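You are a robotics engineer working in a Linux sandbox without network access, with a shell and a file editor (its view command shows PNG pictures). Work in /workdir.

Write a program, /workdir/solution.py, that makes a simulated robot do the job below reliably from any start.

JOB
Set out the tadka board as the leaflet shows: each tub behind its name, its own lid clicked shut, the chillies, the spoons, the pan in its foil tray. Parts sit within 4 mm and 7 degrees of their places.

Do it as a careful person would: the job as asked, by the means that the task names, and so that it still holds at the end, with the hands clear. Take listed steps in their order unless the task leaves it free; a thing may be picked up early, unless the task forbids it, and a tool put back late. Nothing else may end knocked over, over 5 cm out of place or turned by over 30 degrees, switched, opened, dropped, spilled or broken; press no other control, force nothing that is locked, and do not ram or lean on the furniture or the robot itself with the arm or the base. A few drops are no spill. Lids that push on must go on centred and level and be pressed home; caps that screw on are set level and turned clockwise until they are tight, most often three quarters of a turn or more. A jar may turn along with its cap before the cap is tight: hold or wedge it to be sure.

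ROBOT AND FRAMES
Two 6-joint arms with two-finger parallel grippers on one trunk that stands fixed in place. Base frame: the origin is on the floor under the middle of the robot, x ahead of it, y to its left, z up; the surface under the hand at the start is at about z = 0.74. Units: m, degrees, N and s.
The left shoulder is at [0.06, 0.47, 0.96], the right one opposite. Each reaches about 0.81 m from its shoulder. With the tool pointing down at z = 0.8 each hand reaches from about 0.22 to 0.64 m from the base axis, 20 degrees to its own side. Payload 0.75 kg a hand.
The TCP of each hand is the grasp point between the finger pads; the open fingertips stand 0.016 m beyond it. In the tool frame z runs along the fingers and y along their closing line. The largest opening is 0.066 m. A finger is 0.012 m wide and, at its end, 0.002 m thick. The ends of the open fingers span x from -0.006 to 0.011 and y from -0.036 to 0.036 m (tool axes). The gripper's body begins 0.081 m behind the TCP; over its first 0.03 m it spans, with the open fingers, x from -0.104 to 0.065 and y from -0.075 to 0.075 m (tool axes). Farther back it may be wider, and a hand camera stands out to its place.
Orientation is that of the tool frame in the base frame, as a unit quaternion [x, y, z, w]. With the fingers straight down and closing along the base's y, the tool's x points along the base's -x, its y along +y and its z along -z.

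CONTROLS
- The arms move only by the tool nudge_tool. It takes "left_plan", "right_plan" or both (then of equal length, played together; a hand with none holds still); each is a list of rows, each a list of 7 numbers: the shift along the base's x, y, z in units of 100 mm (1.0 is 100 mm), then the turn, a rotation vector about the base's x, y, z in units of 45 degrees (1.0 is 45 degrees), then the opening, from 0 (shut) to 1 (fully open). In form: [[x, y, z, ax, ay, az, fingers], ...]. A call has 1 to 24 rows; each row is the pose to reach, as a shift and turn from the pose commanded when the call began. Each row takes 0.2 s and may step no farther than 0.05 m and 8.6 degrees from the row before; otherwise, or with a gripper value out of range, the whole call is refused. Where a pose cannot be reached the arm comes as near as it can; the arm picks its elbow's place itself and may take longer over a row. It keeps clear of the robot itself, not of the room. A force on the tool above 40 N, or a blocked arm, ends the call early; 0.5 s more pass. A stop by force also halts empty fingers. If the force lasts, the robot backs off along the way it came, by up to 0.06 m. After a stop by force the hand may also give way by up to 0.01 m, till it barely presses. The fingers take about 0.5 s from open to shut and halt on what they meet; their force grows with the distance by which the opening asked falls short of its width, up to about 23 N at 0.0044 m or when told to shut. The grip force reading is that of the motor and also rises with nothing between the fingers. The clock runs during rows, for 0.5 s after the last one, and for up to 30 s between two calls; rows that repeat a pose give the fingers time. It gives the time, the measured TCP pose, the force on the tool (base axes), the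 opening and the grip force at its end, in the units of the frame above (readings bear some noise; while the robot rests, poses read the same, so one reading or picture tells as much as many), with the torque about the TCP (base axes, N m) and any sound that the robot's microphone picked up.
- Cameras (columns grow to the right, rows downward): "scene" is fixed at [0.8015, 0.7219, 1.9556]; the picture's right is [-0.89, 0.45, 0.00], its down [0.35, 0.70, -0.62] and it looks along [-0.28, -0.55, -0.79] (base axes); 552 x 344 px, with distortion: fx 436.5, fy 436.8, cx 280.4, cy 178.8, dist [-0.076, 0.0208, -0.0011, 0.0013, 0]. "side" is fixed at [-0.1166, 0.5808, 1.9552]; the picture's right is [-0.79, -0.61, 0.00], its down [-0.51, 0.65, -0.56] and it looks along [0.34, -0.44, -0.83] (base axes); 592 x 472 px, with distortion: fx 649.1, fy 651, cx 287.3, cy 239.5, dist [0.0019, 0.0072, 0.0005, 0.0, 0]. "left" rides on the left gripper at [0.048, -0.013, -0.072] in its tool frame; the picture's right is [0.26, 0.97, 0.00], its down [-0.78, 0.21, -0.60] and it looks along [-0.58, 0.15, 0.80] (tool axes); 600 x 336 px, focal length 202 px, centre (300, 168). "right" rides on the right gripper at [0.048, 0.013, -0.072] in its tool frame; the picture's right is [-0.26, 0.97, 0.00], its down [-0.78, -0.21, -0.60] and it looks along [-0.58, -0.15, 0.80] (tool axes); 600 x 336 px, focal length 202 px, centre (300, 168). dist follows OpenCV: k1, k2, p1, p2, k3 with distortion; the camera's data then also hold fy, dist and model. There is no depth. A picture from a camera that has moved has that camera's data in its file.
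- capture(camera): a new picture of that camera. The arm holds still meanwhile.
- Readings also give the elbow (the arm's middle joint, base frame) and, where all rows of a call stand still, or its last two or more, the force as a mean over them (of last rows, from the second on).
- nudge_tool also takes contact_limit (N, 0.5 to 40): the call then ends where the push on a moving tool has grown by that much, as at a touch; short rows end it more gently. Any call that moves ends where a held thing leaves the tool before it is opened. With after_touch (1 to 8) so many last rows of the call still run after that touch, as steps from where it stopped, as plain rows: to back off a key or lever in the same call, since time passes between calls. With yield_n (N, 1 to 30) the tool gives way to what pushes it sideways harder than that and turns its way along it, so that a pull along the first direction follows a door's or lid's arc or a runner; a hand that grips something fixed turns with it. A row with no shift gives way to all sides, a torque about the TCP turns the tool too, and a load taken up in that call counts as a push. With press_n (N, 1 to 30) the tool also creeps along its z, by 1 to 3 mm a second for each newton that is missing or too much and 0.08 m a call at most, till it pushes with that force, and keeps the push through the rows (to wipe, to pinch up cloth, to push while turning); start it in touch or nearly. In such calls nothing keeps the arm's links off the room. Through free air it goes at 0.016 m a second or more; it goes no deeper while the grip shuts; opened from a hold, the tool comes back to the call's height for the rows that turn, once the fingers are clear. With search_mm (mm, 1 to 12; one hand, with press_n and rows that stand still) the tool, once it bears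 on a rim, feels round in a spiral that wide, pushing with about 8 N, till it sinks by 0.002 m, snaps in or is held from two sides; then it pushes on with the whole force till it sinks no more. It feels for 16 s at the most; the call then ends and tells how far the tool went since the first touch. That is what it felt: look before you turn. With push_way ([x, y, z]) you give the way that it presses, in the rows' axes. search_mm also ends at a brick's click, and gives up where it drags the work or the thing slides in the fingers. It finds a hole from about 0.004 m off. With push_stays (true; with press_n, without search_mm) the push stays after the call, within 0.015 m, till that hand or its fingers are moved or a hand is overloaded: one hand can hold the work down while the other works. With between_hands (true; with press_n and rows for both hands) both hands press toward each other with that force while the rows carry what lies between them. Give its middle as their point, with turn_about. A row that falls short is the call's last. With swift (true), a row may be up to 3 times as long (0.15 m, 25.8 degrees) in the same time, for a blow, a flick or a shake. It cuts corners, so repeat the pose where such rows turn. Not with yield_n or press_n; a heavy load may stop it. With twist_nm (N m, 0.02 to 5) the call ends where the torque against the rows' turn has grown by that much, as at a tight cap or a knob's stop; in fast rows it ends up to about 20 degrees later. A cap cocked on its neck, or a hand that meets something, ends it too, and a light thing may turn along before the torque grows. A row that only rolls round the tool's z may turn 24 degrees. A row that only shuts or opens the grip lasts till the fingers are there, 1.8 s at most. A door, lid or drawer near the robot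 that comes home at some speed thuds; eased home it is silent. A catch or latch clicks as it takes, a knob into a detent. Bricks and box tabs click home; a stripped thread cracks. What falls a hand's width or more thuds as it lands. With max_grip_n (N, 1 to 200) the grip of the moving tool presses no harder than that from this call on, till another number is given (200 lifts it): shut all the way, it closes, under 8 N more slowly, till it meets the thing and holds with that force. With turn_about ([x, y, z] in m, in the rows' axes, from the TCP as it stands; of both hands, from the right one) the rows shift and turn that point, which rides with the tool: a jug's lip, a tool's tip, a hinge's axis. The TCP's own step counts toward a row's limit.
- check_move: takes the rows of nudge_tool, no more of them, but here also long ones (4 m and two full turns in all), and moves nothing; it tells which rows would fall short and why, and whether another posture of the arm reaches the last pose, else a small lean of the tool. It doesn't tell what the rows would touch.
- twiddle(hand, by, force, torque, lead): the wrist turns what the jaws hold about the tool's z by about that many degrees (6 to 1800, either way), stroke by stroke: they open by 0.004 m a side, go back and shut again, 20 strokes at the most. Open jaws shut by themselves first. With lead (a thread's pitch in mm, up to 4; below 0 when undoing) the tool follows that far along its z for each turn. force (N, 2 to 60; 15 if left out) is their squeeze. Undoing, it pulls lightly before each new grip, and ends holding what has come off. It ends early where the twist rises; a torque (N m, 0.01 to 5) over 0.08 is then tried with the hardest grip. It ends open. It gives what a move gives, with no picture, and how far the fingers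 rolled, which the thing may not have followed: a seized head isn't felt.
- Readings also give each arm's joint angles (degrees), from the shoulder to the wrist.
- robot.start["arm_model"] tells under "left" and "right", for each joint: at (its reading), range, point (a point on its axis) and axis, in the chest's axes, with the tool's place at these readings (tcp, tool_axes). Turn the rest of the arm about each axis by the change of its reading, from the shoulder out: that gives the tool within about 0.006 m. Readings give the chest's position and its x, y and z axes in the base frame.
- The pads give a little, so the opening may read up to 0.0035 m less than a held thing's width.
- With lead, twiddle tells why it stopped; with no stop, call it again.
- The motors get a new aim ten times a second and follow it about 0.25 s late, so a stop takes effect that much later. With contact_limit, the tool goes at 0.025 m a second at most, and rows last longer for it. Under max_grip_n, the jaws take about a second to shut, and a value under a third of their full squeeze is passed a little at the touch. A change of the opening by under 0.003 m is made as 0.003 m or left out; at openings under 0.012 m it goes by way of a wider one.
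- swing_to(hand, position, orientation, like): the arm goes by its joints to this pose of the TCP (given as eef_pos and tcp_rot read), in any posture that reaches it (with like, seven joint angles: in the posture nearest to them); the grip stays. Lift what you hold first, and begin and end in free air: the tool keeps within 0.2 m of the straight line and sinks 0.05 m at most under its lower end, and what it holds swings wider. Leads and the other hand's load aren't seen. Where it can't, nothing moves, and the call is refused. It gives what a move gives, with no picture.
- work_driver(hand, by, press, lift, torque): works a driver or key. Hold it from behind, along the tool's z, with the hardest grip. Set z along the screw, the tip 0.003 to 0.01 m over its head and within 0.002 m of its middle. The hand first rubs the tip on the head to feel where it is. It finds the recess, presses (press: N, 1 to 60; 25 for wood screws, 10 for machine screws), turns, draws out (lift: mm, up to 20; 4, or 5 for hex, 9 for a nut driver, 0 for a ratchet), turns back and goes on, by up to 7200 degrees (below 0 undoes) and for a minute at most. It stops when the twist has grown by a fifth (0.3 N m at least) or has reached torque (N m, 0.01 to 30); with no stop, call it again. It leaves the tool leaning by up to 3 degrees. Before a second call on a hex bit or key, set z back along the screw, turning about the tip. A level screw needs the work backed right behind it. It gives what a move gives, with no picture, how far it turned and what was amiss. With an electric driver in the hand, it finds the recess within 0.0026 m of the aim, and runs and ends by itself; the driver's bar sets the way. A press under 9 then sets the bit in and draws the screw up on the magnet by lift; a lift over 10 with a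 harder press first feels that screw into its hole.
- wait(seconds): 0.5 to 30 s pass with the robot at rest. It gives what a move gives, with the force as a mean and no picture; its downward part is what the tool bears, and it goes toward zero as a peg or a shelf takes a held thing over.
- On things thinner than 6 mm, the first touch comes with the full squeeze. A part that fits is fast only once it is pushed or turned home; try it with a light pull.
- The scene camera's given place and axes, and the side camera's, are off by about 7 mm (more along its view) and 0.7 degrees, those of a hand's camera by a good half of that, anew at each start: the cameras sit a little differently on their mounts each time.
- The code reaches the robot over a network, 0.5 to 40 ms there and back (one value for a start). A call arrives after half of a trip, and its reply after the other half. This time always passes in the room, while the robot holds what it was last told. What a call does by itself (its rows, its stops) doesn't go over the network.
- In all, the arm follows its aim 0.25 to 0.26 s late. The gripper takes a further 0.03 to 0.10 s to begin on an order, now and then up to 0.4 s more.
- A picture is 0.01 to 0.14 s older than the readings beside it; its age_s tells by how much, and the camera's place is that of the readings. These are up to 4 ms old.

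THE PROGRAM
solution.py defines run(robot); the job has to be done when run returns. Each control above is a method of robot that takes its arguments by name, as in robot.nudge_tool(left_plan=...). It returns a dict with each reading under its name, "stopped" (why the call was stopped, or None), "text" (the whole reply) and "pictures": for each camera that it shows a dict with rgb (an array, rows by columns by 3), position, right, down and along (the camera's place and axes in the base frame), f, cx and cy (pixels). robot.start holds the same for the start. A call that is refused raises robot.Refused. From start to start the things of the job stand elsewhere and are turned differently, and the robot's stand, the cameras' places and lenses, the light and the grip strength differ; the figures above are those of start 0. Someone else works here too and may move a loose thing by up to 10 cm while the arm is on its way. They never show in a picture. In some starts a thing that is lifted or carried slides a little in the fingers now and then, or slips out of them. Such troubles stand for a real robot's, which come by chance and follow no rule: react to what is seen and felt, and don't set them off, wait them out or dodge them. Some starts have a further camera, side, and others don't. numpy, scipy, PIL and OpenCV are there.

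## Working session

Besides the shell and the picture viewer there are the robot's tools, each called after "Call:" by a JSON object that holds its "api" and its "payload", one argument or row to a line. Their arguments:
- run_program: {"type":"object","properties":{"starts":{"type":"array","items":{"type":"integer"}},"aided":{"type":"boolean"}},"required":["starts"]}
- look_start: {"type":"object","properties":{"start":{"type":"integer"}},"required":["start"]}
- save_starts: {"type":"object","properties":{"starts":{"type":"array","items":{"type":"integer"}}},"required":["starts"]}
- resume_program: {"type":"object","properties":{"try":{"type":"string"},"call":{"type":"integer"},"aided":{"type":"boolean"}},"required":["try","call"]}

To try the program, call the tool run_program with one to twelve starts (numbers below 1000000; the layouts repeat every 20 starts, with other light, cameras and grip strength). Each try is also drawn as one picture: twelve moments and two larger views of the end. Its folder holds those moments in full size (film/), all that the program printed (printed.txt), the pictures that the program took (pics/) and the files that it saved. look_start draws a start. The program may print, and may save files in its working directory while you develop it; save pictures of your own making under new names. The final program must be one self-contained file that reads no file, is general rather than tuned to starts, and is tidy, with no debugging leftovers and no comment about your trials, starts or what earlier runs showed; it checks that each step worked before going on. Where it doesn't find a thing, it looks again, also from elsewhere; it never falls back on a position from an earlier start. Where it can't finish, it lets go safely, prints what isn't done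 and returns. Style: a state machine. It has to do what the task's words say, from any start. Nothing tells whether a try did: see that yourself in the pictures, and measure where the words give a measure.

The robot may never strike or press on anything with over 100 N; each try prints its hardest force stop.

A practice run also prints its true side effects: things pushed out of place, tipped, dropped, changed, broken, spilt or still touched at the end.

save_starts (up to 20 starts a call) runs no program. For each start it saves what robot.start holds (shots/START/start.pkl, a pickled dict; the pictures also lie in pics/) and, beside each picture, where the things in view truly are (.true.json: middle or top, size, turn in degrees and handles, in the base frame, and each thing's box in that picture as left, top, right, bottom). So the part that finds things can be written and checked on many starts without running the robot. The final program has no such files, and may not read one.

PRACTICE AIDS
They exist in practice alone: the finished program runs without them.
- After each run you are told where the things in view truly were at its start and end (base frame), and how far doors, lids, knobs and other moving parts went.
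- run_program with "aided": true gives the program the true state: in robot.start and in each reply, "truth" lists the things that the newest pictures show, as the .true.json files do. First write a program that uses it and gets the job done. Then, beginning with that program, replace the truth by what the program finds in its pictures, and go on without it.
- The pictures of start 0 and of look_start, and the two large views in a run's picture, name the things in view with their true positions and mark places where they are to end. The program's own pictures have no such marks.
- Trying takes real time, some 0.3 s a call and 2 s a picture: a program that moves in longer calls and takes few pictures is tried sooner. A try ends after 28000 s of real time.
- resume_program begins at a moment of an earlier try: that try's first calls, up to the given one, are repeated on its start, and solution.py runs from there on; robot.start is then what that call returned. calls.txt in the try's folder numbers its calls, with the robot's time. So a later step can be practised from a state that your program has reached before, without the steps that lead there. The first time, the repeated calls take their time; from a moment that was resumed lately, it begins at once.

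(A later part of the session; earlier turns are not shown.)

Call:
{"api": "run_program", "payload": {
  "starts": [145,146,153,155,157,144,161,162,167,168,169,170],
  "aided": true
}}

```text
start 145: the program ran to its end; ended at 369 s after 246 calls; force stops 0; side effects: none; picture: runs/080_start145/film.png
truly, at the start (base frame, m): tadka board middle [0.411, 0.019, 0.771], turned -88.0 degrees; ghee tub middle [0.557, -0.195, 0.773], turned -90.0 degrees; hing tub middle [0.477, -0.195, 0.773], turned -90.0 degrees; cumin tub middle [0.557, -0.355, 0.773], turned -90.0 degrees; mustard tub middle [0.477, -0.275, 0.773], turned -90.0 degrees; garlic tub middle [0.476, -0.341, 0.773], turned 32.0 degrees; turmeric tub middle [0.568, -0.278, 0.773], turned 163.0 degrees; large ghee spoon middle [0.576, 0.284, 0.818], turned -89.0 degrees; medium cumin spoon middle [0.571, 0.388, 0.811], turned -89.0 degrees; small hing spoon middle [0.57, 0.336, 0.806], turned -89.0 degrees; foil drip tray middle [0.466, 0.39, 0.762], turned -89.0 degrees; black tadka pan middle [0.34, 0.344, 0.77], turned -81.0 degrees; whole chilli middle [0.401, 0.255, 0.755], turned -98.0 degrees; whole chilli middle [0.454, 0.255, 0.755], turned -89.0 degrees; whole chilli middle [0.506, 0.256, 0.755], turned -80.0 degrees; yellow lid middle [0.317, -0.275, 0.755], turned 90.0 degrees
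truly, at the end (base frame, m): tadka board middle [0.404, 0.024, 0.771], turned -88.0 degrees; ghee tub middle [0.557, -0.195, 0.773], turned -90.0 degrees; hing tub middle [0.477, -0.195, 0.773], turned -90.0 degrees; cumin tub middle [0.557, -0.355, 0.773], turned -90.0 degrees; mustard tub middle [0.477, -0.275, 0.773], turned -90.0 degrees; garlic tub middle [0.476, -0.341, 0.773], turned 32.0 degrees; turmeric tub middle [0.568, -0.278, 0.773], turned 163.0 degrees; large ghee spoon middle [0.576, 0.284, 0.818], turned -89.0 degrees; medium cumin spoon middle [0.571, 0.388, 0.811], turned -89.0 degrees; small hing spoon middle [0.57, 0.336, 0.806], turned -89.0 degrees; foil drip tray middle [0.342, 0.094, 0.766], turned 104.0 degrees; black tadka pan middle [0.34, 0.344, 0.77], turned -81.0 degrees; whole chilli middle [0.401, 0.255, 0.755], turned -98.0 degrees; whole chilli middle [0.454, 0.255, 0.755], turned -89.0 degrees; whole chilli middle [0.506, 0.256, 0.755], turned -80.0 degrees; yellow lid middle [0.317, -0.275, 0.755], turned 90.0 degrees

start 146: the program ran to its end; ended at 305 s after 190 calls; force stops 0; side effects: none; picture: runs/080_start146/film.png
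truly, at the start (base frame, m): tadka board middle [0.569, -0.021, 0.771], turned 176.0 degrees; ghee tub middle [0.672, -0.231, 0.773], turned -33.0 degrees; hing tub middle [0.577, -0.245, 0.773], turned -90.0 degrees; cumin tub middle [0.657, -0.405, 0.773], turned -90.0 degrees; mustard tub middle [0.577, -0.325, 0.773], turned -90.0 degrees; garlic tub middle [0.577, -0.405, 0.773], turned -90.0 degrees; turmeric tub middle [0.656, -0.338, 0.773], turned -123.0 degrees; large ghee spoon middle [0.674, 0.264, 0.818], turned -90.0 degrees; medium cumin spoon middle [0.672, 0.368, 0.811], turned -90.0 degrees; small hing spoon middle [0.67, 0.316, 0.806], turned -90.0 degrees; foil drip tray middle [0.567, 0.373, 0.762], turned -90.0 degrees; black tadka pan middle [0.44, 0.329, 0.77], turned -82.0 degrees; whole chilli middle [0.499, 0.239, 0.755], turned -99.0 degrees; whole chilli middle [0.552, 0.238, 0.755], turned -90.0 degrees; whole chilli middle [0.604, 0.238, 0.755], turned -81.0 degrees; yellow lid middle [0.417, -0.325, 0.755], turned 90.0 degrees
truly, at the end (base frame, m): tadka board middle [0.416, -0.02, 0.771], turned -91.0 degrees; ghee tub middle [0.673, -0.232, 0.773], turned -34.0 degrees; hing tub middle [0.578, -0.246, 0.773], turned -90.0 degrees; cumin tub middle [0.657, -0.406, 0.773], turned -90.0 degrees; mustard tub middle [0.578, -0.326, 0.773], turned -90.0 degrees; garlic tub middle [0.577, -0.406, 0.773], turned -90.0 degrees; turmeric tub middle [0.657, -0.339, 0.773], turned -123.0 degrees; large ghee spoon middle [0.674, 0.264, 0.818], turned -90.0 degrees; medium cumin spoon middle [0.672, 0.368, 0.811], turned -90.0 degrees; small hing spoon middle [0.67, 0.316, 0.806], turned -90.0 degrees; foil drip tray middle [0.357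, 0.053, 0.766], turned 124.0 degrees; black tadka pan middle [0.44, 0.329, 0.77], turned -82.0 degrees; whole chilli middle [0.499, 0.239, 0.755], turned -99.0 degrees; whole chilli middle [0.552, 0.238, 0.755], turned -90.0 degrees; whole chilli middle [0.604, 0.238, 0.755], turned -81.0 degrees; yellow lid middle [0.418, -0.325, 0.755], turned 90.0 degrees

start 153: the program ran to its end; ended at 258 s after 150 calls; force stops 1, the hardest at 40 N; side effects: none; picture: runs/080_start153/film.png
truly, at the start (base frame, m): tadka board middle [0.464, 0.018, 0.771], turned -93.0 degrees; ghee tub middle [0.557, -0.195, 0.773], turned -90.0 degrees; hing tub middle [0.477, -0.195, 0.773], turned -90.0 degrees; cumin tub middle [0.576, -0.364, 0.773], turned -120.0 degrees; mustard tub middle [0.477, -0.275, 0.773], turned -90.0 degrees; garlic tub middle [0.477, -0.355, 0.773], turned -90.0 degrees; turmeric tub middle [0.566, -0.26, 0.773], turned -47.0 degrees; large ghee spoon middle [0.579, 0.289, 0.818], turned -89.0 degrees; medium cumin spoon middle [0.574, 0.393, 0.811], turned -89.0 degrees; small hing spoon middle [0.573, 0.341, 0.806], turned -89.0 degrees; foil drip tray middle [0.469, 0.394, 0.762], turned -89.0 degrees; black tadka pan middle [0.343, 0.346, 0.77], turned -81.0 degrees; whole chilli middle [0.405, 0.258, 0.755], turned -98.0 degrees; whole chilli middle [0.458, 0.259, 0.755], turned -89.0 degrees; whole chilli middle [0.51, 0.26, 0.755], turned -80.0 degrees; yellow lid middle [0.317, -0.275, 0.755], turned 90.0 degrees
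truly, at the end (base frame, m): tadka board middle [0.41, 0.009, 0.771], turned -90.0 degrees; ghee tub middle [0.557, -0.195, 0.773], turned -90.0 degrees; hing tub middle [0.477, -0.195, 0.773], turned -90.0 degrees; cumin tub middle [0.576, -0.364, 0.773], turned -120.0 degrees; mustard tub middle [0.477, -0.275, 0.773], turned -90.0 degrees; garlic tub middle [0.477, -0.355, 0.773], turned -90.0 degrees; turmeric tub middle [0.566, -0.26, 0.773], turned -47.0 degrees; large ghee spoon middle [0.579, 0.289, 0.818], turned -89.0 degrees; medium cumin spoon middle [0.574, 0.393, 0.811], turned -89.0 degrees; small hing spoon middle [0.573, 0.341, 0.806], turned -89.0 degrees; foil drip tray middle [0.35, 0.08, 0.772], turned 102.0 degrees; black tadka pan middle [0.343, 0.346, 0.77], turned -81.0 degrees; whole chilli middle [0.405, 0.258, 0.755], turned -98.0 degrees; whole chilli middle [0.458, 0.259, 0.755], turned -89.0 degrees; whole chilli middle [0.51, 0.26, 0.755], turned -80.0 degrees; yellow lid middle [0.317, -0.275, 0.755], turned 90.0 degrees

start 155: the program ran to its end; ended at 387 s after 248 calls; force stops 0; side effects: none; picture: runs/080_start155/film.png
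truly, at the start (base frame, m): tadka board middle [0.509, 0.029, 0.771], turned -86.0 degrees; ghee tub middle [0.568, -0.183, 0.773], turned 162.0 degrees; hing tub middle [0.482, -0.184, 0.773], turned 76.0 degrees; cumin tub middle [0.557, -0.355, 0.773], turned -90.0 degrees; mustard tub middle [0.483, -0.262, 0.773], turned 36.0 degrees; garlic tub middle [0.477, -0.355, 0.773], turned -90.0 degrees; turmeric tub middle [0.557, -0.275, 0.773], turned -90.0 degrees; large ghee spoon middle [0.694, 0.278, 0.743], turned -78.0 degrees; medium cumin spoon middle [0.571, 0.388, 0.811], turned -92.0 degrees; small hing spoon middle [0.567, 0.336, 0.806], turned -92.0 degrees; foil drip tray middle [0.465, 0.396, 0.762], turned -92.0 degrees; black tadka pan middle [0.338, 0.355, 0.77], turned -84.0 degrees; whole chilli middle [0.395, 0.263, 0.755], turned -101.0 degrees; whole chilli middle [0.447, 0.261, 0.755], turned -92.0 degrees; whole chilli middle [0.499, 0.259, 0.755], turned -83.0 degrees; yellow lid middle [0.317, -0.275, 0.755], turned 90.0 degrees
truly, at the end (base frame, m): tadka board middle [0.425, 0.004, 0.771], turned -90.0 degrees; ghee tub middle [0.568, -0.183, 0.773], turned 162.0 degrees; hing tub middle [0.482, -0.184, 0.773], turned 76.0 degrees; cumin tub middle [0.557, -0.355, 0.773], turned -90.0 degrees; mustard tub middle [0.483, -0.262, 0.773], turned 36.0 degrees; garlic tub middle [0.477, -0.355, 0.773], turned -90.0 degrees; turmeric tub middle [0.557, -0.275, 0.773], turned -90.0 degrees; large ghee spoon middle [0.694, 0.278, 0.743], turned -78.0 degrees; medium cumin spoon middle [0.571, 0.388, 0.811], turned -92.0 degrees; small hing spoon middle [0.567, 0.336, 0.806], turned -92.0 degrees; foil drip tray middle [0.364, 0.075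, 0.766], turned -100.0 degrees; black tadka pan middle [0.346, 0.326, 0.77], turned -84.0 degrees; whole chilli middle [0.395, 0.263, 0.755], turned -101.0 degrees; whole chilli middle [0.447, 0.261, 0.755], turned -92.0 degrees; whole chilli middle [0.499, 0.259, 0.755], turned -83.0 degrees; yellow lid middle [0.317, -0.275, 0.755], turned 90.0 degrees

start 157: the program ran to its end; ended at 278 s after 168 calls; force stops 0; side effects: none; picture: runs/080_start157/film.png
truly, at the start (base frame, m): tadka board middle [0.485, -0.03, 0.771], turned -93.0 degrees; ghee tub middle [0.607, -0.245, 0.773], turned -90.0 degrees; hing tub middle [0.533, -0.255, 0.773], turned -15.0 degrees; cumin tub middle [0.607, -0.405, 0.773], turned -90.0 degrees; mustard tub middle [0.527, -0.325, 0.773], turned -90.0 degrees; garlic tub middle [0.527, -0.405, 0.773], turned -90.0 degrees; turmeric tub middle [0.618, -0.327, 0.773], turned -98.0 degrees; large ghee spoon middle [0.621, 0.26, 0.818], turned -87.0 degrees; medium cumin spoon middle [0.612, 0.364, 0.811], turned -87.0 degrees; small hing spoon middle [0.612, 0.312, 0.806], turned -87.0 degrees; foil drip tray middle [0.506, 0.361, 0.762], turned -87.0 degrees; black tadka pan middle [0.383, 0.309, 0.77], turned -79.0 degrees; whole chilli middle [0.448, 0.223, 0.755], turned -96.0 degrees; whole chilli middle [0.51, 0.22, 0.755], turned -98.0 degrees; whole chilli middle [0.552, 0.229, 0.755], turned -78.0 degrees; yellow lid middle [0.367, -0.325, 0.755], turned 90.0 degrees
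truly, at the end (base frame, m): tadka board middle [0.41, -0.014, 0.771], turned -94.0 degrees; ghee tub middle [0.607, -0.245, 0.773], turned -90.0 degrees; hing tub middle [0.533, -0.255, 0.773], turned -15.0 degrees; cumin tub middle [0.607, -0.405, 0.773], turned -90.0 degrees; mustard tub middle [0.527, -0.325, 0.773], turned -90.0 degrees; garlic tub middle [0.527, -0.405, 0.773], turned -90.0 degrees; turmeric tub middle [0.618, -0.327, 0.773], turned -98.0 degrees; large ghee spoon middle [0.621, 0.26, 0.818], turned -87.0 degrees; medium cumin spoon middle [0.612, 0.364, 0.811], turned -87.0 degrees; small hing spoon middle [0.612, 0.312, 0.806], turned -87.0 degrees; foil drip tray middle [0.355, 0.061, 0.766], turned 98.0 degrees; black tadka pan middle [0.383, 0.309, 0.77], turned -79.0 degrees; whole chilli middle [0.448, 0.223, 0.755], turned -96.0 degrees; whole chilli middle [0.51, 0.22, 0.755], turned -98.0 degrees; whole chilli middle [0.552, 0.229, 0.755], turned -78.0 degrees; yellow lid middle [0.367, -0.325, 0.755], turned 90.0 degrees

start 144: the program ran to its end; ended at 277 s after 165 calls; force stops 0; side effects: none; picture: runs/080_start144/film.png
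truly, at the start (base frame, m): tadka board middle [0.483, -0.023, 0.771], turned -88.0 degrees; ghee tub middle [0.545, -0.25, 0.773], turned -92.0 degrees; hing tub middle [0.465, -0.248, 0.773], turned -92.0 degrees; cumin tub middle [0.54, -0.41, 0.773], turned -92.0 degrees; mustard tub middle [0.454, -0.319, 0.773], turned -154.0 degrees; garlic tub middle [0.461, -0.407, 0.773], turned -92.0 degrees; turmeric tub middle [0.543, -0.33, 0.773], turned -92.0 degrees; large ghee spoon middle [0.563, 0.216, 0.818], turned -93.0 degrees; medium cumin spoon middle [0.566, 0.32, 0.811], turned -93.0 degrees; small hing spoon middle [0.561, 0.268, 0.806], turned -93.0 degrees; foil drip tray middle [0.461, 0.33, 0.762], turned -93.0 degrees; black tadka pan middle [0.332, 0.292, 0.77], turned -85.0 degrees; whole chilli middle [0.387, 0.199, 0.755], turned -102.0 degrees; whole chilli middle [0.439, 0.196, 0.755], turned -93.0 degrees; whole chilli middle [0.492, 0.193, 0.755], turned -84.0 degrees; yellow lid middle [0.303, -0.323, 0.755], turned 88.0 degrees
truly, at the end (base frame, m): tadka board middle [0.41, -0.014, 0.771], turned -88.0 degrees; ghee tub middle [0.545, -0.25, 0.773], turned -92.0 degrees; hing tub middle [0.465, -0.248, 0.773], turned -92.0 degrees; cumin tub middle [0.54, -0.41, 0.773], turned -92.0 degrees; mustard tub middle [0.454, -0.319, 0.773], turned -154.0 degrees; garlic tub middle [0.461, -0.407, 0.773], turned -92.0 degrees; turmeric tub middle [0.543, -0.33, 0.773], turned -92.0 degrees; large ghee spoon middle [0.563, 0.216, 0.818], turned -93.0 degrees; medium cumin spoon middle [0.566, 0.32, 0.811], turned -93.0 degrees; small hing spoon middle [0.561, 0.268, 0.806], turned -93.0 degrees; foil drip tray middle [0.348, 0.055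, 0.766], turned -76.0 degrees; black tadka pan middle [0.332, 0.292, 0.77], turned -85.0 degrees; whole chilli middle [0.387, 0.199, 0.755], turned -102.0 degrees; whole chilli middle [0.439, 0.196, 0.755], turned -93.0 degrees; whole chilli middle [0.492, 0.193, 0.755], turned -84.0 degrees; yellow lid middle [0.303, -0.323, 0.755], turned 88.0 degrees

start 161: the program ran to its end; ended at 433 s after 283 calls; force stops 0; side effects: none; picture: runs/080_start161/film.png
truly, at the start (base frame, m): tadka board middle [0.483, 0.029, 0.771], turned -87.0 degrees; ghee tub middle [0.607, -0.195, 0.773], turned -90.0 degrees; hing tub middle [0.527, -0.195, 0.773], turned -90.0 degrees; cumin tub middle [0.607, -0.355, 0.773], turned -90.0 degrees; mustard tub middle [0.527, -0.275, 0.773], turned -90.0 degrees; garlic tub middle [0.539, -0.364, 0.773], turned 158.0 degrees; turmeric tub middle [0.596, -0.288, 0.773], turned 118.0 degrees; large ghee spoon middle [0.609, 0.313, 0.818], turned -92.0 degrees; medium cumin spoon middle [0.61, 0.417, 0.811], turned -92.0 degrees; small hing spoon middle [0.606, 0.365, 0.806], turned -92.0 degrees; foil drip tray middle [0.505, 0.426, 0.762], turned -92.0 degrees; black tadka pan middle [0.377, 0.386, 0.77], turned -84.0 degrees; whole chilli middle [0.433, 0.294, 0.755], turned -101.0 degrees; whole chilli middle [0.485, 0.291, 0.755], turned -92.0 degrees; whole chilli middle [0.538, 0.289, 0.755], turned -83.0 degrees; yellow lid middle [0.367, -0.275, 0.755], turned 90.0 degrees
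truly, at the end (base frame, m): tadka board middle [0.406, 0.005, 0.771], turned -90.0 degrees; ghee tub middle [0.607, -0.195, 0.773], turned -90.0 degrees; hing tub middle [0.527, -0.195, 0.773], turned -90.0 degrees; cumin tub middle [0.607, -0.355, 0.773], turned -90.0 degrees; mustard tub middle [0.527, -0.275, 0.773], turned -90.0 degrees; garlic tub middle [0.539, -0.364, 0.773], turned 158.0 degrees; turmeric tub middle [0.596, -0.288, 0.773], turned 118.0 degrees; large ghee spoon middle [0.609, 0.313, 0.818], turned -92.0 degrees; medium cumin spoon middle [0.61, 0.417, 0.811], turned -92.0 degrees; small hing spoon middle [0.606, 0.365, 0.806], turned -92.0 degrees; foil drip tray middle [0.344, 0.075, 0.773], turned -13.0 degrees; black tadka pan middle [0.377, 0.386, 0.77], turned -84.0 degrees; whole chilli middle [0.433, 0.294, 0.755], turned -101.0 degrees; whole chilli middle [0.485, 0.291, 0.755], turned -92.0 degrees; whole chilli middle [0.538, 0.289, 0.755], turned -83.0 degrees; yellow lid middle [0.367, -0.275, 0.755], turned 90.0 degrees

start 162: the program ran to its end; ended at 435 s after 282 calls; force stops 0; side effects: none; picture: runs/080_start162/film.png
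truly, at the start (base frame, m): tadka board middle [0.525, 0.026, 0.771], turned -90.0 degrees; ghee tub middle [0.617, -0.189, 0.773], turned -91.0 degrees; hing tub middle [0.537, -0.188, 0.773], turned -91.0 degrees; cumin tub middle [0.628, -0.352, 0.773], turned -24.0 degrees; mustard tub middle [0.518, -0.266, 0.773], turned -79.0 degrees; garlic tub middle [0.532, -0.335, 0.773], turned 97.0 degrees; turmeric tub middle [0.615, -0.269, 0.773], turned -91.0 degrees; large ghee spoon middle [0.626, 0.305, 0.818], turned -85.0 degrees; medium cumin spoon middle [0.614, 0.408, 0.811], turned -85.0 degrees; small hing spoon middle [0.617, 0.356, 0.806], turned -85.0 degrees; foil drip tray middle [0.509, 0.403, 0.762], turned -85.0 degrees; black tadka pan middle [0.387, 0.347, 0.77], turned -77.0 degrees; whole chilli middle [0.454, 0.263, 0.755], turned -94.0 degrees; whole chilli middle [0.506, 0.267, 0.755], turned -85.0 degrees; whole chilli middle [0.559, 0.272, 0.755], turned -76.0 degrees; yellow lid middle [0.375, -0.265, 0.755], turned 89.0 degrees
truly, at the end (base frame, m): tadka board middle [0.411, 0.018, 0.771], turned -90.0 degrees; ghee tub middle [0.617, -0.189, 0.773], turned -91.0 degrees; hing tub middle [0.57, -0.242, 0.773], turned -99.0 degrees; cumin tub middle [0.628, -0.352, 0.773], turned -24.0 degrees; mustard tub middle [0.518, -0.266, 0.773], turned -79.0 degrees; garlic tub middle [0.532, -0.335, 0.773], turned 97.0 degrees; turmeric tub middle [0.615, -0.269, 0.773], turned -91.0 degrees; large ghee spoon middle [0.626, 0.305, 0.818], turned -85.0 degrees; medium cumin spoon middle [0.614, 0.408, 0.811], turned -85.0 degrees; small hing spoon middle [0.617, 0.356, 0.806], turned -85.0 degrees; foil drip tray middle [0.351, 0.09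, 0.766], turned 102.0 degrees; black tadka pan middle [0.387, 0.347, 0.77], turned -77.0 degrees; whole chilli middle [0.454, 0.263, 0.755], turned -94.0 degrees; whole chilli middle [0.506, 0.267, 0.755], turned -85.0 degrees; whole chilli middle [0.559, 0.272, 0.755], turned -76.0 degrees; yellow lid middle [0.375, -0.265, 0.755], turned 89.0 degrees

start 167: the program ran to its end; ended at 270 s after 162 calls; force stops 0; side effects: none; picture: runs/080_start167/film.png
truly, at the start (base frame, m): tadka board middle [0.439, 0.025, 0.771], turned -89.0 degrees; ghee tub middle [0.557, -0.203, 0.773], turned -93.0 degrees; hing tub middle [0.469, -0.184, 0.773], turned -69.0 degrees; cumin tub middle [0.548, -0.363, 0.773], turned -93.0 degrees; mustard tub middle [0.473, -0.279, 0.773], turned -93.0 degrees; garlic tub middle [0.469, -0.359, 0.773], turned -93.0 degrees; turmeric tub middle [0.553, -0.283, 0.773], turned -93.0 degrees; large ghee spoon middle [0.556, 0.291, 0.818], turned -88.0 degrees; medium cumin spoon middle [0.55, 0.395, 0.811], turned -88.0 degrees; small hing spoon middle [0.549, 0.343, 0.806], turned -88.0 degrees; foil drip tray middle [0.445, 0.396, 0.762], turned -88.0 degrees; black tadka pan middle [0.32, 0.347, 0.77], turned -80.0 degrees; whole chilli middle [0.382, 0.259, 0.755], turned -97.0 degrees; whole chilli middle [0.434, 0.26, 0.755], turned -88.0 degrees; whole chilli middle [0.487, 0.262, 0.755], turned -79.0 degrees; yellow lid middle [0.313, -0.27, 0.755], turned 87.0 degrees
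truly, at the end (base frame, m): tadka board middle [0.437, 0.027, 0.771], turned -89.0 degrees; ghee tub middle [0.557, -0.203, 0.773], turned -93.0 degrees; hing tub middle [0.469, -0.184, 0.773], turned -69.0 degrees; cumin tub middle [0.548, -0.363, 0.773], turned -93.0 degrees; mustard tub middle [0.473, -0.279, 0.773], turned -93.0 degrees; garlic tub middle [0.469, -0.359, 0.773], turned -93.0 degrees; turmeric tub middle [0.553, -0.283, 0.773], turned -93.0 degrees; large ghee spoon middle [0.556, 0.291, 0.818], turned -88.0 degrees; medium cumin spoon middle [0.55, 0.395, 0.811], turned -88.0 degrees; small hing spoon middle [0.549, 0.343, 0.806], turned -88.0 degrees; foil drip tray middle [0.375, 0.097, 0.766], turned 103.0 degrees; black tadka pan middle [0.32, 0.347, 0.77], turned -80.0 degrees; whole chilli middle [0.382, 0.259, 0.755], turned -97.0 degrees; whole chilli middle [0.434, 0.26, 0.755], turned -88.0 degrees; whole chilli middle [0.487, 0.262, 0.755], turned -79.0 degrees; yellow lid middle [0.313, -0.27, 0.755], turned 87.0 degrees

start 168: the program ran to its end; ended at 437 s after 280 calls; force stops 0; side effects: none; picture: runs/080_start168/film.png
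truly, at the start (base frame, m): tadka board middle [0.479, -0.022, 0.771], turned -90.0 degrees; ghee tub middle [0.557, -0.245, 0.773], turned -90.0 degrees; hing tub middle [0.497, -0.23, 0.773], turned -161.0 degrees; cumin tub middle [0.572, -0.411, 0.773], turned 138.0 degrees; mustard tub middle [0.477, -0.325, 0.773], turned -90.0 degrees; garlic tub middle [0.477, -0.405, 0.773], turned -90.0 degrees; turmeric tub middle [0.573, -0.311, 0.773], turned 171.0 degrees; large ghee spoon middle [0.567, 0.215, 0.818], turned -94.0 degrees; medium cumin spoon middle [0.572, 0.319, 0.811], turned -94.0 degrees; small hing spoon middle [0.566, 0.267, 0.806], turned -94.0 degrees; foil drip tray middle [0.467, 0.331, 0.762], turned -94.0 degrees; black tadka pan middle [0.338, 0.296, 0.77], turned -86.0 degrees; whole chilli middle [0.39, 0.202, 0.755], turned -103.0 degrees; whole chilli middle [0.443, 0.197, 0.755], turned -94.0 degrees; whole chilli middle [0.495, 0.193, 0.755], turned -85.0 degrees; yellow lid middle [0.317, -0.325, 0.755], turned 90.0 degrees
truly, at the end (base frame, m): tadka board middle [0.42, -0.012, 0.771], turned -90.0 degrees; ghee tub middle [0.557, -0.245, 0.773], turned -90.0 degrees; hing tub middle [0.497, -0.23, 0.773], turned -161.0 degrees; cumin tub middle [0.572, -0.411, 0.773], turned 138.0 degrees; mustard tub middle [0.477, -0.325, 0.773], turned -90.0 degrees; garlic tub middle [0.477, -0.405, 0.773], turned -90.0 degrees; turmeric tub middle [0.573, -0.311, 0.773], turned 171.0 degrees; large ghee spoon middle [0.567, 0.215, 0.818], turned -94.0 degrees; medium cumin spoon middle [0.572, 0.319, 0.811], turned -94.0 degrees; small hing spoon middle [0.566, 0.267, 0.806], turned -94.0 degrees; foil drip tray middle [0.359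, 0.06, 0.766], turned -78.0 degrees; black tadka pan middle [0.338, 0.296, 0.77], turned -86.0 degrees; whole chilli middle [0.39, 0.202, 0.755], turned -103.0 degrees; whole chilli middle [0.443, 0.197, 0.755], turned -94.0 degrees; whole chilli middle [0.495, 0.193, 0.755], turned -85.0 degrees; yellow lid middle [0.317, -0.325, 0.755], turned 90.0 degrees

start 169: the program ran to its end; ended at 356 s after 228 calls; force stops 0; side effects: none; picture: runs/080_start169/film.png
truly, at the start (base frame, m): tadka board middle [0.51, -0.031, 0.771], turned -88.0 degrees; ghee tub middle [0.607, -0.245, 0.773], turned -90.0 degrees; hing tub middle [0.527, -0.245, 0.773], turned -90.0 degrees; cumin tub middle [0.607, -0.405, 0.773], turned -90.0 degrees; mustard tub middle [0.527, -0.325, 0.773], turned -90.0 degrees; garlic tub middle [0.527, -0.405, 0.773], turned -90.0 degrees; turmeric tub middle [0.592, -0.314, 0.773], turned -94.0 degrees; large ghee spoon middle [0.622, 0.218, 0.818], turned -94.0 degrees; medium cumin spoon middle [0.625, 0.322, 0.811], turned -94.0 degrees; small hing spoon middle [0.62, 0.271, 0.806], turned -94.0 degrees; foil drip tray middle [0.52, 0.333, 0.762], turned -94.0 degrees; black tadka pan middle [0.391, 0.296, 0.77], turned -86.0 degrees; whole chilli middle [0.446, 0.202, 0.755], turned -103.0 degrees; whole chilli middle [0.498, 0.199, 0.755], turned -94.0 degrees; whole chilli middle [0.555, 0.19, 0.755], turned 117.0 degrees; yellow lid middle [0.367, -0.325, 0.755], turned 90.0 degrees
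truly, at the end (base frame, m): tadka board middle [0.42, -0.014, 0.771], turned -89.0 degrees; ghee tub middle [0.607, -0.245, 0.773], turned -90.0 degrees; hing tub middle [0.527, -0.245, 0.773], turned -90.0 degrees; cumin tub middle [0.607, -0.405, 0.773], turned -90.0 degrees; mustard tub middle [0.527, -0.325, 0.773], turned -90.0 degrees; garlic tub middle [0.527, -0.405, 0.773], turned -90.0 degrees; turmeric tub middle [0.592, -0.314, 0.773], turned -94.0 degrees; large ghee spoon middle [0.622, 0.218, 0.818], turned -94.0 degrees; medium cumin spoon middle [0.625, 0.322, 0.811], turned -94.0 degrees; small hing spoon middle [0.62, 0.271, 0.806], turned -94.0 degrees; foil drip tray middle [0.358, 0.056, 0.766], turned -77.0 degrees; black tadka pan middle [0.391, 0.296, 0.77], turned -86.0 degrees; whole chilli middle [0.446, 0.202, 0.755], turned -103.0 degrees; whole chilli middle [0.498, 0.199, 0.755], turned -94.0 degrees; whole chilli middle [0.555, 0.19, 0.755], turned 117.0 degrees; yellow lid middle [0.367, -0.325, 0.755], turned 90.0 degrees

start 170: the program ran to its end; ended at 348 s after 201 calls; force stops 0; side effects: none; picture: runs/080_start170/film.png
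truly, at the start (base frame, m): tadka board middle [0.585, -0.076, 0.771], turned -94.0 degrees; ghee tub middle [0.654, -0.299, 0.773], turned -89.0 degrees; hing tub middle [0.574, -0.3, 0.773], turned -89.0 degrees; cumin tub middle [0.655, -0.459, 0.773], turned -89.0 degrees; mustard tub middle [0.556, -0.369, 0.773], turned 102.0 degrees; garlic tub middle [0.575, -0.46, 0.773], turned -89.0 degrees; turmeric tub middle [0.655, -0.379, 0.773], turned -89.0 degrees; large ghee spoon middle [0.679, 0.189, 0.818], turned -87.0 degrees; medium cumin spoon middle [0.67, 0.292, 0.811], turned -87.0 degrees; small hing spoon middle [0.671, 0.24, 0.806], turned -87.0 degrees; foil drip tray middle [0.565, 0.291, 0.762], turned -87.0 degrees; black tadka pan middle [0.441, 0.239, 0.77], turned -79.0 degrees; whole chilli middle [0.506, 0.152, 0.755], turned -96.0 degrees; whole chilli middle [0.558, 0.155, 0.755], turned -87.0 degrees; whole chilli middle [0.61, 0.158, 0.755], turned -78.0 degrees; yellow lid middle [0.415, -0.381, 0.755], turned 91.0 degrees
truly, at the end (base frame, m): tadka board middle [0.438, -0.049, 0.771], turned -90.0 degrees; ghee tub middle [0.654, -0.299, 0.773], turned -89.0 degrees; hing tub middle [0.574, -0.3, 0.773], turned -89.0 degrees; cumin tub middle [0.655, -0.459, 0.773], turned -89.0 degrees; mustard tub middle [0.556, -0.369, 0.773], turned 102.0 degrees; garlic tub middle [0.575, -0.46, 0.773], turned -89.0 degrees; turmeric tub middle [0.655, -0.379, 0.773], turned -89.0 degrees; large ghee spoon middle [0.679, 0.189, 0.818], turned -87.0 degrees; medium cumin spoon middle [0.67, 0.292, 0.811], turned -87.0 degrees; small hing spoon middle [0.671, 0.24, 0.806], turned -87.0 degrees; foil drip tray middle [0.378, 0.022,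 0.766], turned 147.0 degrees; black tadka pan middle [0.441, 0.239, 0.77], turned -79.0 degrees; whole chilli middle [0.506, 0.152, 0.755], turned -96.0 degrees; whole chilli middle [0.558, 0.155, 0.755], turned -87.0 degrees; whole chilli middle [0.61, 0.158, 0.755], turned -78.0 degrees; yellow lid middle [0.415, -0.381, 0.755], turned 91.0 degrees
```

```bash
cd /workdir/dev; for d in ../runs/080_*; do echo "== ${d: -3}"; grep "POKES\|EVENT" $d/log.txt | sed -E 's/\([0-9.]+ [0-9.]+\) [0-9]+\/[0-9]+y[0-9]+ ([0-9]+\/[0-9]+y[0-9]+ \|)/\1/g; s/  POKES //' | cut -c1-200; done; tail -12 ../runs/080_start153/log.txt | cut -c1-200
```

```text
== 144
  EVENT left stopped in row 1 (left hand): the held thing left the tool None
now 7/6y12
(56.6 8.0) 6/5y12 2/1y12 | (58.3 7.3) 2/1y11 1/0y12 | (58.7 6.9) 1/0y11 1/0y12 | (58.6 6.7) 1/0y11 1/0y12 | now 1/0y12
== 145
now 9/9y10
(55.8 8.1) 9/9y9 7/6y9 | (57.2 7.8) 6/6y10 7/6y11 | (57.3 7.6) 6/5y11 7/6y12 | (58.2 8.0) 6/6y12 7/7y12 | now 7/7y12
(56.3 7.9) 6/6y12 7/6y12 | (57.5 7.5) 6/5y12 7/6y12 | (57.4 7.8) 6/6y12 7/6y12 | (58.6 7.7) 6/6y12 7/6y12 | now 7/6y12
(56.9 8.4) 6/5y12 7/6y12 | (57.4 7.6) 6/5y12 7/6y12 | (57.2 7.4) 6/5y12 6/5y12 | (58.4 8.2) 5/5y12 6/5y12 | now 6/5y12
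(57.2 8.4) 5/4y12 1/0y12 | (60.3 6.7) 1/0y11 1/0y12 | (60.9 6.9) 1/0y11 1/0y12 | (60.3 6.6) 1/0y12 1/0y12 | now 1/0y12
== 146
now 7/6y11
(56.1 7.8) 6/6y11 6/6y11 | (56.9 7.4) 5/5y11 1/0y12 | (57.2 6.6) 1/0y11 1/0y12 | (58.3 6.3) 1/0y12 1/0y12 | now 1/0y12
== 153
now 10/6y11
  EVENT left sed its limit at 40 N (the readings are from after the stop) None
== 155
  EVENT left stopped in row 1 (left hand): the held thing left the tool None
now 7/6y12
(56.2 8.5) 8/7y11 7/6y12 | (56.6 8.1) 7/6y11 7/6y13 | (56.4 8.3) 6/6y11 7/6y13 | (56.9 7.7) 6/6y12 7/7y14 | now 7/7y14
(56.2 8.7) 8/7y12 7/6y12 | (56.7 8.1) 7/6y12 7/6y12 | (56.5 8.0) 7/6y11 7/7y12 | (57.1 8.1) 8/7y10 6/6y12 | now 7/7y11
(56.0 9.2) 8/7y10 7/7y12 | (57.1 8.0) 5/4y11 1/0y12 | (57.6 7.2) 1/0y12 1/0y12 | (58.5 6.7) 1/0y12 1/0y12 | now 1/0y12
== 157
now 9/9y10
(55.3 8.1) 9/9y9 7/6y10 | (56.5 7.5) 6/5y10 1/0y12 | (57.0 6.5) 0/0y12 1/0y12 | (58.8 6.6) 1/0y12 1/0y12 | now 1/0y12
== 161
now 10/7y12
(56.2 8.3) 9/9y12 6/6y12 | (57.1 7.8) 6/6y13 7/6y13 | (56.7 7.8) 6/6y12 7/6y12 | (57.3 7.8) 6/6y13 7/7y11 | now 7/7y11
(56.3 8.4) 8/7y14 7/6y12 | (56.9 8.1) 6/6y13 7/6y12 | (56.7 8.1) 6/6y13 7/6y12 | (57.4 8.8) 7/7y13 7/6y13 | now 7/6y13
(56.1 8.6) 7/7y13 7/6y12 | (56.8 8.3) 6/6y12 8/7y10 | (56.9 8.3) 7/7y12 7/6y12 | (57.8 8.4) 6/6y13 7/7y12 | now 7/7y12
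(56.3 8.5) 7/7y13 7/6y12 | (57.1 8.0) 6/6y13 7/6y10 | (57.1 8.4) 6/6y11 7/6y11 | (58.3 8.3) 6/6y12 8/7y9 | now 8/7y9
== 162
  EVENT left stopped in row 1 (left hand): the held thing left the tool None
now 10/7y11
(56.5 8.0) 7/6y12 6/6y13 | (56.9 7.4) 5/5y13 6/5y13 | (57.2 8.4) 6/5y13 6/5y12 | (57.8 9.1) 6/5y13 7/7y12 | now 6/6y12
(56.6 8.3) 7/7y12 7/6y12 | (56.6 7.6) 6/5y13 6/5y13 | (57.1 8.1) 6/5y13 7/6y13 | (57.5 7.4) 6/5y13 6/5y13 | now 6/4y13
(56.8 8.5) 7/7y13 7/7y12 | (57.6 8.2) 5/5y13 6/5y13 | (57.8 8.7) 6/6y13 7/6y12 | (59.0 7.5) 6/5y13 6/6y12 | now 6/6y12
(57.9 7.5) 5/5y13 1/0y12 | (59.0 6.7) 0/0y12 1/0y12 | (60.4 6.8) 1/0y11 1/0y12 | (61.6 6.9) 1/0y12 1/0y12 | now 1/0y12
== 167
now 10/6y11
(56.1 8.2) 9/9y12 6/6y12 | (57.2 7.8) 5/5y12 6/5y12 | (57.2 8.2) 6/5y12 6/5y12 | (57.5 8.6) 7/7y13 7/6y12 | now 7/6y12
(56.1 8.1) 6/6y13 6/5y12 | (57.5 7.7) 5/5y12 6/5y12 | (57.5 8.2) 6/5y12 7/4y13 | (58.0 8.1) 5/5y13 1/0y12 | now 1/0y12
== 168
  EVENT left stopped in row 3 (left hand): the held thing left the tool None
  EVENT left stopped in row 1 (left hand): the held thing left the tool None
now 9/8y11
(54.6 7.9) 8/8y11 8/7y12 | (57.4 7.5) 5/5y12 6/5y12 | (57.2 7.4) 6/5y13 6/4y12 | (57.7 8.9) 7/6y12 6/5y12 | now 6/5y12
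(56.6 8.1) 6/6y13 6/6y12 | (56.8 7.7) 5/5y12 6/5y12 | (57.3 8.8) 6/4y12 6/4y12 | (57.9 8.4) 6/5y12 6/6y12 | now 6/6y12
(56.9 9.3) 6/6y12 8/7y11 | (57.1 8.0) 6/5y12 6/5y12 | (56.8 7.6) 5/5y13 6/5y12 | (57.9 8.0) 6/5y12 7/6y12 | now 7/6y12
(56.8 8.3) 7/7y12 7/6y11 | (57.8 7.9) 5/5y12 6/5y12 | (57.8 8.8) 7/7y13 6/6y12 | (58.6 9.2) 6/5y12 1/0y12 | now 1/0y12
== 169
now 9/9y10
(55.7 7.8) 8/8y11 8/4y13 | (57.2 7.4) 6/5y12 7/6y13 | (57.1 7.7) 6/5y13 7/7y13 | (57.1 7.3) 6/5y13 6/5y12 | now 6/4y12
(56.5 8.5) 7/6y12 7/6y12 | (57.0 7.6) 5/5y12 6/6y12 | (56.7 7.5) 6/6y13 6/6y13 | (57.3 8.0) 5/5y13 6/5y12 | now 6/4y12
(57.0 8.6) 6/6y13 7/6y12 | (57.2 7.6) 6/5y13 6/5y13 | (57.0 8.1) 6/5y13 6/5y12 | (58.4 7.9) 5/5y13 1/0y12 | now 1/0y12
== 170
now 9/7y9
(55.5 8.2) 7/6y9 7/6y8 | (56.9 7.4) 1/0y8 1/1y10 | (57.5 7.2) 1/0y12 0/0y12 | (57.9 6.9) 1/0y12 1/0y12 | now 1/0y12
  POKES now 10/6y11
CHECK foil tray #122 t216
  refit foil tray p33 ok 0.59/256 0.68/255 0.72/256 0.53/257 0.71/256 0.71/256 0.59/256 0.69/255 0.74/255 0.67/257 0.70/257 0.70/256 0.45/257 0.68/254 0.72/255 0.52/255 0.56/255 0.70/256 0.24/256 0.65
COAX foil tray #128 t224
  EVENT left sed its limit at 40 N (the readings are from after the stop) None
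  !! Setback stopped in row 1 (left hand): the force on the tool passed its limit at 40 N (th
RECOVER foil tray #141 t244
PLAN foil tray #144 t247
  left head 24->45 lean 23 off 0mm 22d cpu 1.9
APPROACH foil tray #144 t247
  refit foil tray p37 ok 0.66/248 0.28/242 0.68/246 0.67/247 0.16/244 0.65/248 0.66/247 0.27/244 0.67/246 0.68/246 0.39/247 0.65/248 0.65/246 0.67/245 0.66/247 0.66/246 0.42/248 0.65/247 0.65/247 0.67
real 385s
```

```bash
cd /workdir/dev; python3 calls.py 080_start153 129 142 foil | cut -c1-170; for d in ../runs/080_*; do grep "refit foil" $d/log.txt | grep miss | head -1 | sed -E 's/.*miss//'; done
```

```text
129 l 10 d [ 39.4  21.7 -42. ] pos [324.7  97.4 822.2] F [-2.5, 3.5, 1.4] w 66.0 g 0.1 [354.  76. 775.] 101.0 6  
130 capture
131 l 2 d [0. 0. 0.] pos [326.   97.1 821. ] F [0.4, 0.4, 0.2] w 0.7 g 0.0 [354.  76. 775.] 101.0 6  
132 l 6 d [ -7.6   4.3 -48.7] pos [321.4 100.  776.1] F [0.8, -1.4, 1.6] w 0.7 g 0.1 [354.  76. 775.] 101.0 7  
133 l 1 d [ 0.7  1.3 -4.2] pos [320.8 100.6 772.3] F [0.7, -0.4, 1.6] w 0.7 g 0.1 [353.  77. 773.] 101.0 8  
134 l 1 d [ 5.6 -7.7 16.4] pos [323.3  97.7 776.9] F [-0.6, 0.5, -1.7] w 0.7 g 0.1 [353.  77. 773.] 101.0 7  
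135 l 1 d [ -6.2   8.1 -20.2] pos [321.4  99.9 771.5] F [0.0, -0.6, 4.6] w 0.7 g 0.1 [353.  77. 773.] 101.0 8  
136 l 4 d [-5.8  3.   7.2] pos [317.5 103.9 771.4] F [7.4, -7.1, 1.1] w 0.7 g 0.0 [350.  80. 772.] 102.0 7  
137 l 1 d [0.1 0.3 7.5] pos [317.  105.  774.1] F [5.3, -7.7, -1.2] w 0.7 g 0.0 [350.  81. 772.] 102.0 6  
138 l 4 d [ 13.9 -12.1  11.3] pos [325.   96.5 784.3] F [-2.6, 1.8, -1.0] w 0.7 g 0.1 [351.  80. 772.] 102.0 6  
139 l 8 d [-16.2  -3.4 -17.4] pos [312.8  90.3 775.4] F [1.0, -0.9, 0.9] w 0.7 g 0.0 [350.  81. 772.] 101.0 6  
140 l 1 d [ 1.7 -0.2 -4.1] pos [313.2  89.5 773.5] F [0.3, -0.1, 0.8] w 0.7 g 0.0 [350.  81. 772.] 101.0 6  
141 l 1 d [ 2.9 -3.4 -0.4] pos [313.5  88.5 773. ] F [1.3, -2.5, 2.7] w 0.7 g 0.0 [350.  80. 772.] 101.0 7 stopped in row 1 (left hand): the force  
142 l 1 d [0. 0. 0.] pos [313.6  88.4 773.1] F [1.1, -2.4, 0.4] w 0.7 g 0.0 [350.  81. 772.] 101.0 7  
 r[ 6.6 -1.8  0.3] s[0.2 0.7 5.9] 
 r[ 8.1 -5.4 -0.4] s[1.8 3.8 9. ] 
 r[ 5.5 -4.4 -0.3] s[0.3 1.1 7.1] 
 r[ 4.7 -5.8 -0. ] s[ 4.1  3.7 10.8] 
 r[ 7.2 -1.6  0.3] s[0.5 1.  6.6] 
 r[ 8.2 -4.6  0.1] s[1.7 4.6 8.8] 
 r[ 4.6 -7.6 -0.2] s[4.1 3.  9.5] 
 r[ 4.7 -6.2 -0.2] s[2.8 2.1 9. ] 
 r[ 4.5 -6.  -0.1] s[3.  2.7 9.8] 
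 r[ 7.3 -5.5  0.7] s[1.9 1.8 9. ] 
 r[ 7.9 -5.4  0.4] s[2.6 3.  8.8] 
 r[ 4.4 -6.8 -0.6] s[2.8 2.1 8.7] 
```

```bash
cd /workdir/dev; python3 foval.py 080_start145 080_start162 080_start168 080_start161 080_start153 2>&1 | cut -c1-150 | tail -8; python3 - <<'EOF'
import pickle,glob,re,numpy as np
for d in sorted(glob.glob('/workdir/runs/07[4579]_*')):
    try: L=pickle.load(open(d+'/log.pkl','rb'))
    except Exception: continue
    lines=open(d+'/log.txt').read().split('\n')
    heads=[(int(m.group(3)),m.group(1),m.group(2).strip()) for l in lines if (m:=re.match(r'([A-Z_]+) (.*?)#(\d+)',l))]
    for i,(n,k,r) in enumerate(L):
        if r.get('stopped') and 'left the tool' in r['stopped']:
            c,nm,p=[h for h in heads if h[0]<i][-1]; h='left' if 'left hand' in r['stopped'] else 'right'
            if nm in('CARRY','SET_DOWN') or nm=='GRASP' and 'foil' not in p:
                print(d[-12:].replace('_start',' '),i,nm,p,'z %.0f w %.0f g %.0f'%(r[h+'_eef_pos'][2]*1000,r[h+'_gripper_width']*1000,r[h+'_grip_force']),r.get('heard') or '')
EOF
```

```text
080_start145 #104 sh0.79 dR1.2 oval0.2 z8/9 | #139 sh0.83 dR1.0 oval0.1 z6/7 | #173 sh0.82 dR0.9 oval0.1 z6/6 | #209 sh0.84 dR0.5 oval0.2 z6/6 | #246 
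080_start162 #138 sh0.78 dR0.5 oval0.3 z9/7 | #174 sh0.88 dR0.6 oval0.1 z6/6 | #209 sh0.84 dR0.8 oval0.0 z6/5 | #245 sh0.86 dR0.8 oval0.1 z5/6 | #282 
080_start168 #135 sh0.74 dR0.6 oval0.2 z9/9 | #172 sh0.78 dR0.9 oval0.1 z5/6 | #208 sh0.78 dR0.9 oval0.1 z6/6 | #245 sh0.79 dR0.9 oval0.0 z6/6 | #280 
080_start161 #137 sh0.77 dR1.2 oval0.2 z8/8 | #172 sh0.87 dR0.6 oval0.0 z7/7 | #206 sh0.84 dR0.9 oval0.1 z6/6 | #242 sh0.82 dR0.9 oval0.1 z7/7 | #277 
080_start153 #128 sh0.73 dR0.9 oval0.5 z10/6 | #150 sh0.68 dR1.0 oval0.1 z7/7
/074 47 539 CARRY medium spoon z 922 w 0 g 26 
/074 47 736 SET_DOWN foil tray z 781 w 3 g 3 
/074 61 729 CARRY medium spoon z 902 w 0 g 21 
/074 61 891 SET_DOWN foil tray z 785 w 3 g 3 
/074 66 1038 SET_DOWN foil tray z 790 w 3 g 2 
/074 74 958 SET_DOWN foil tray z 796 w 3 g 3 
/075 82 815 CARRY pan z 855 w 0 g 26 
/075 95 738 SET_DOWN foil tray z 789 w 3 g 3 
/075 95 1026 CARRY pan z 854 w 0 g 26 
077 129 348 CARRY white lid z 832 w 0 g 26 
077 129 697 SET_DOWN foil tray z 788 w 2 g 2 
079 140 588 SET_DOWN foil tray z 782 w 3 g 3 
079 144 502 SET_DOWN right chilli z 789 w 15 g 33 
079 144 1104 SET_DOWN foil tray z 790 w 3 g 2 
079 145 1169 SET_DOWN foil tray z 783 w 3 g 2 
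079 151 595 SET_DOWN foil tray z 784 w 3 g 3 
079 155 856 SET_DOWN foil tray z 790 w 3 g 2 
079 156 606 SET_DOWN foil tray z 783 w 3 g 2 
079 157 955 SET_DOWN foil tray z 780 w 3 g 3 
079 159 608 SET_DOWN foil tray z 780 w 2 g 3 
```

```bash
cd /workdir; cat src/25_board.py; sed -n '/^class Solid/,/^def /p' src/10_geometry.py | head -60; sed -n '/^class Fit/,$p' src/20_vision.py
```

```text
# ----------------------------------------------------------------------------------------------
# The board. Its frame lies in the middle of its top face, x to its right and y to its back.
# ----------------------------------------------------------------------------------------------
TABLE = 0.74
MAT_TOP = 0.749
BOARD_TOP = 0.766
WELLS = {"yellow": (0.038, 0.092), "green": (0.110, 0.092), "red": (0.038, 0.012),
         "black": (0.110, 0.012), "white": (0.038, -0.068), "blue": (0.110, -0.068)}
SPICES = {"yellow": "ghee", "green": "hing", "red": "cumin",
          "black": "mustard", "white": "garlic", "blue": "turmeric"}
WELL_RADIUS = 0.0224
HOLE_DEPTH = 0.0138
RECESS, RECESS_RADIUS = (-0.073, -0.060), 0.063
FOIL_SEAT = (-0.0714, -0.0602)
GROOVES, GROOVE_Y = (-0.113, -0.073, -0.033), 0.052
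TRAY_TOP, TRAY_FLOOR = 0.0062, 0.002
SLOTS, SLOT_Y = (-0.1191, -0.0711, -0.0311), 0.114
RAIL_TOP, SLOT_FLOOR = 0.036, 0.002
RAIL = Solid(pose([-0.0731, 0.1139, 0]), (0.1244, 0.0219, RAIL_TOP))


def make_board_outline():
    outline = Outline().rectangle(-0.145, 0.145, -0.13, 0.13, 0, 7 * MM)
    for x, y in WELLS.values():
        outline.arc((x, y, 0), WELL_RADIUS, 30, FALLS)
        outline.rectangle(x - 0.0282, x + 0.0282, y - 0.04, y - 0.0267, 0, 4.5 * MM, RISES)
    outline.arc((*RECESS, 0), RECESS_RADIUS, 60, FALLS)
    outline.rectangle(-0.1354, -0.0108, 0.011, 0.093, TRAY_TOP, 6 * MM, RISES)
    for x in GROOVES:
        outline.rectangle(x - 0.013, x + 0.0128, GROOVE_Y - 0.0352, GROOVE_Y + 0.0352, TRAY_TOP, 6 * MM, FALLS)
    outline.rectangle(-0.1353, -0.0109, 0.103, 0.1248, RAIL_TOP, 4 * MM)
    for x in SLOTS:
        outline.rectangle(x - 0.0073, x + 0.0073, SLOT_Y - 0.0019, SLOT_Y + 0.0019, RAIL_TOP, 2.4 * MM, FALLS)
    return outline


BOARD_OUTLINE = make_board_outline()


def board_shape(eye):
    return BOARD_OUTLINE[~RAIL.hides(eye, BOARD_OUTLINE.points, -0.3 * MM)]
class Fit:
    """A fitted pose, how many edge points were in sight and matched, the spread of its twist,
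    and how unlikely it was beforehand."""
    place: np.ndarray
    centre: np.ndarray
    seen: int = 0
    matched: int = 0
    painted: float = 0.0
    covariance: np.ndarray = field(default_factory=lambda: np.eye(6))
    surprise: float = 0.0

    @property
    def share(self):
        return self.matched / max(1, self.seen)

    @property
    def merit(self):
        return self.matched * self.share - self.surprise


def spread(turn, shift):
    """A covariance of a twist from its standard deviations."""
    return np.diag(np.r_[np.broadcast_to(turn, 3), np.broadcast_to(shift, 3)] ** 2 + 1e-14)


def spread_along(axes, degrees, millimetres):
    """The same, from deviations about and along these axes."""
    turn = np.kron(np.eye(2), axes)
    return turn @ spread(np.array(degrees) * DEG, np.array(millimetres) * MM) @ turn.T


def fit_outline(views, shape, guess, prior, centre=None, search=0, solids=(), tries=1):
    """Fits a thing's pose; shape(eye) is its outline in its own frame. Searches in the first view."""
    centre = guess[:3, 3] if centre is None else centre
    information = np.linalg.inv(prior)

    def in_sight(view, place):
        outline = shape(apply(inverse(place), view.eye)).placed(place)
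        return outline[view.sees(outline.points, solids)]

    def refine(twist, reaches):
        for reach in reaches:
            offsets, jacobians, colours = [], [], []
            for view in views:
                outline = in_sight(view, twisted(guess, twist, centre))
                offset, across = find_edges(view, outline, reach)
                offsets.append(offset)
                jacobians.append(edge_jacobian(view, outline.points, across, centre + twist[3:]))
                colours.append(view.painted(outline.paint, view.project(outline.points) + 2.5 * across))
            offsets = np.concatenate(offsets)
            seen, found = len(offsets), np.isfinite(offsets)
            if seen < 8:
                return Fit(guess, centre)
            offsets, jacobian = offsets[found], np.vstack(jacobians)[found]
            step, scale = np.zeros(6), max(0.4, reach / 4)
            for _ in range(4):
                weighted = jacobian.T / (1 + ((offsets - jacobian @ step) / scale) ** 2) / (4 * scale ** 2)
                normal = weighted @ jacobian + information
                step = np.linalg.solve(normal, weighted @ offsets - information @ twist)
            twist = twist + step
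        leeway = np.maximum(0.9, 0.7 * MM * np.linalg.norm(jacobian[:, 3:], axis=1))
        matched = int((np.abs(offsets - jacobian @ step) < leeway).sum())
        return Fit(twisted(guess, twist, centre), centre + twist[3:], seen, matched,
                   np.concatenate(colours).mean(), np.linalg.inv(normal), min(10.0, twist @ information @ twist / 2))

    outline = in_sight(views[0], guess)
    if search == 0 or len(outline) < 8:
        return refine(np.zeros(6), (4, 3, 2.5, 2))
    points = np.repeat(outline.thinned(20).points, 2, 0)
    directions = np.tile(np.eye(2), (len(points) // 2, 1))
    jacobian = edge_jacobian(views[0], points, directions, centre)
    gain = np.linalg.solve(jacobian.T @ jacobian / 25 + information, jacobian.T @ directions / 25)
    reaches = (7, 5, 4, 3, 2, 2) if search > 12 else (4, 3, 2.5, 2, 2)
    fits = [refine(gain @ shift, reaches) for shift in best_shifts(views[0], outline, search, tries)]
    return max(fits, key=lambda fit: fit.merit)


def sweep(view, slopes, outline, origins, yaws):
    """The summed agreement of the outline set at each origin and yaw, and how much of it is in sight."""
    axes = view.camera[:3, :3]
    cos, sin = (np.float32(f(yaws))[:, None] for f in (np.cos, np.sin))

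    def turned(vectors):
        parts = (vectors * (1, 1, 0), np.cross(UP, vectors), vectors * UP)
        level, quarter, upright = (np.float32(part @ axes).T[:, None] for part in parts)
        return level * cos + quarter * sin + upright

    x, y, z = turned(outline.points) + np.float32((origins - view.eye) @ axes).T[:, :, None]
    z = np.maximum(z, 0.002)
    x, y = x / z, y / z
    (ax, ay, az), (ix, iy, iz) = turned(outline.along), turned(outline.inward)
    across = np.stack([ay - y * az, x * az - ax], -1)
    side = np.sign(across[..., 0] * (ix - x * iz) + across[..., 1] * (iy - y * iz))
    across *= (side / (np.hypot(across[..., 0], across[..., 1]) + 1e-6))[..., None]
    pixels = np.clip(np.stack([x, y], -1) * view.focal + np.float32(view.centre), -8000, 8000)
    found = view.sample(slopes, pixels, cv2.INTER_NEAREST, cv2.BORDER_CONSTANT)
    return agreement(found, across, outline.step).mean(1), view.shows(pixels).mean(1)
```

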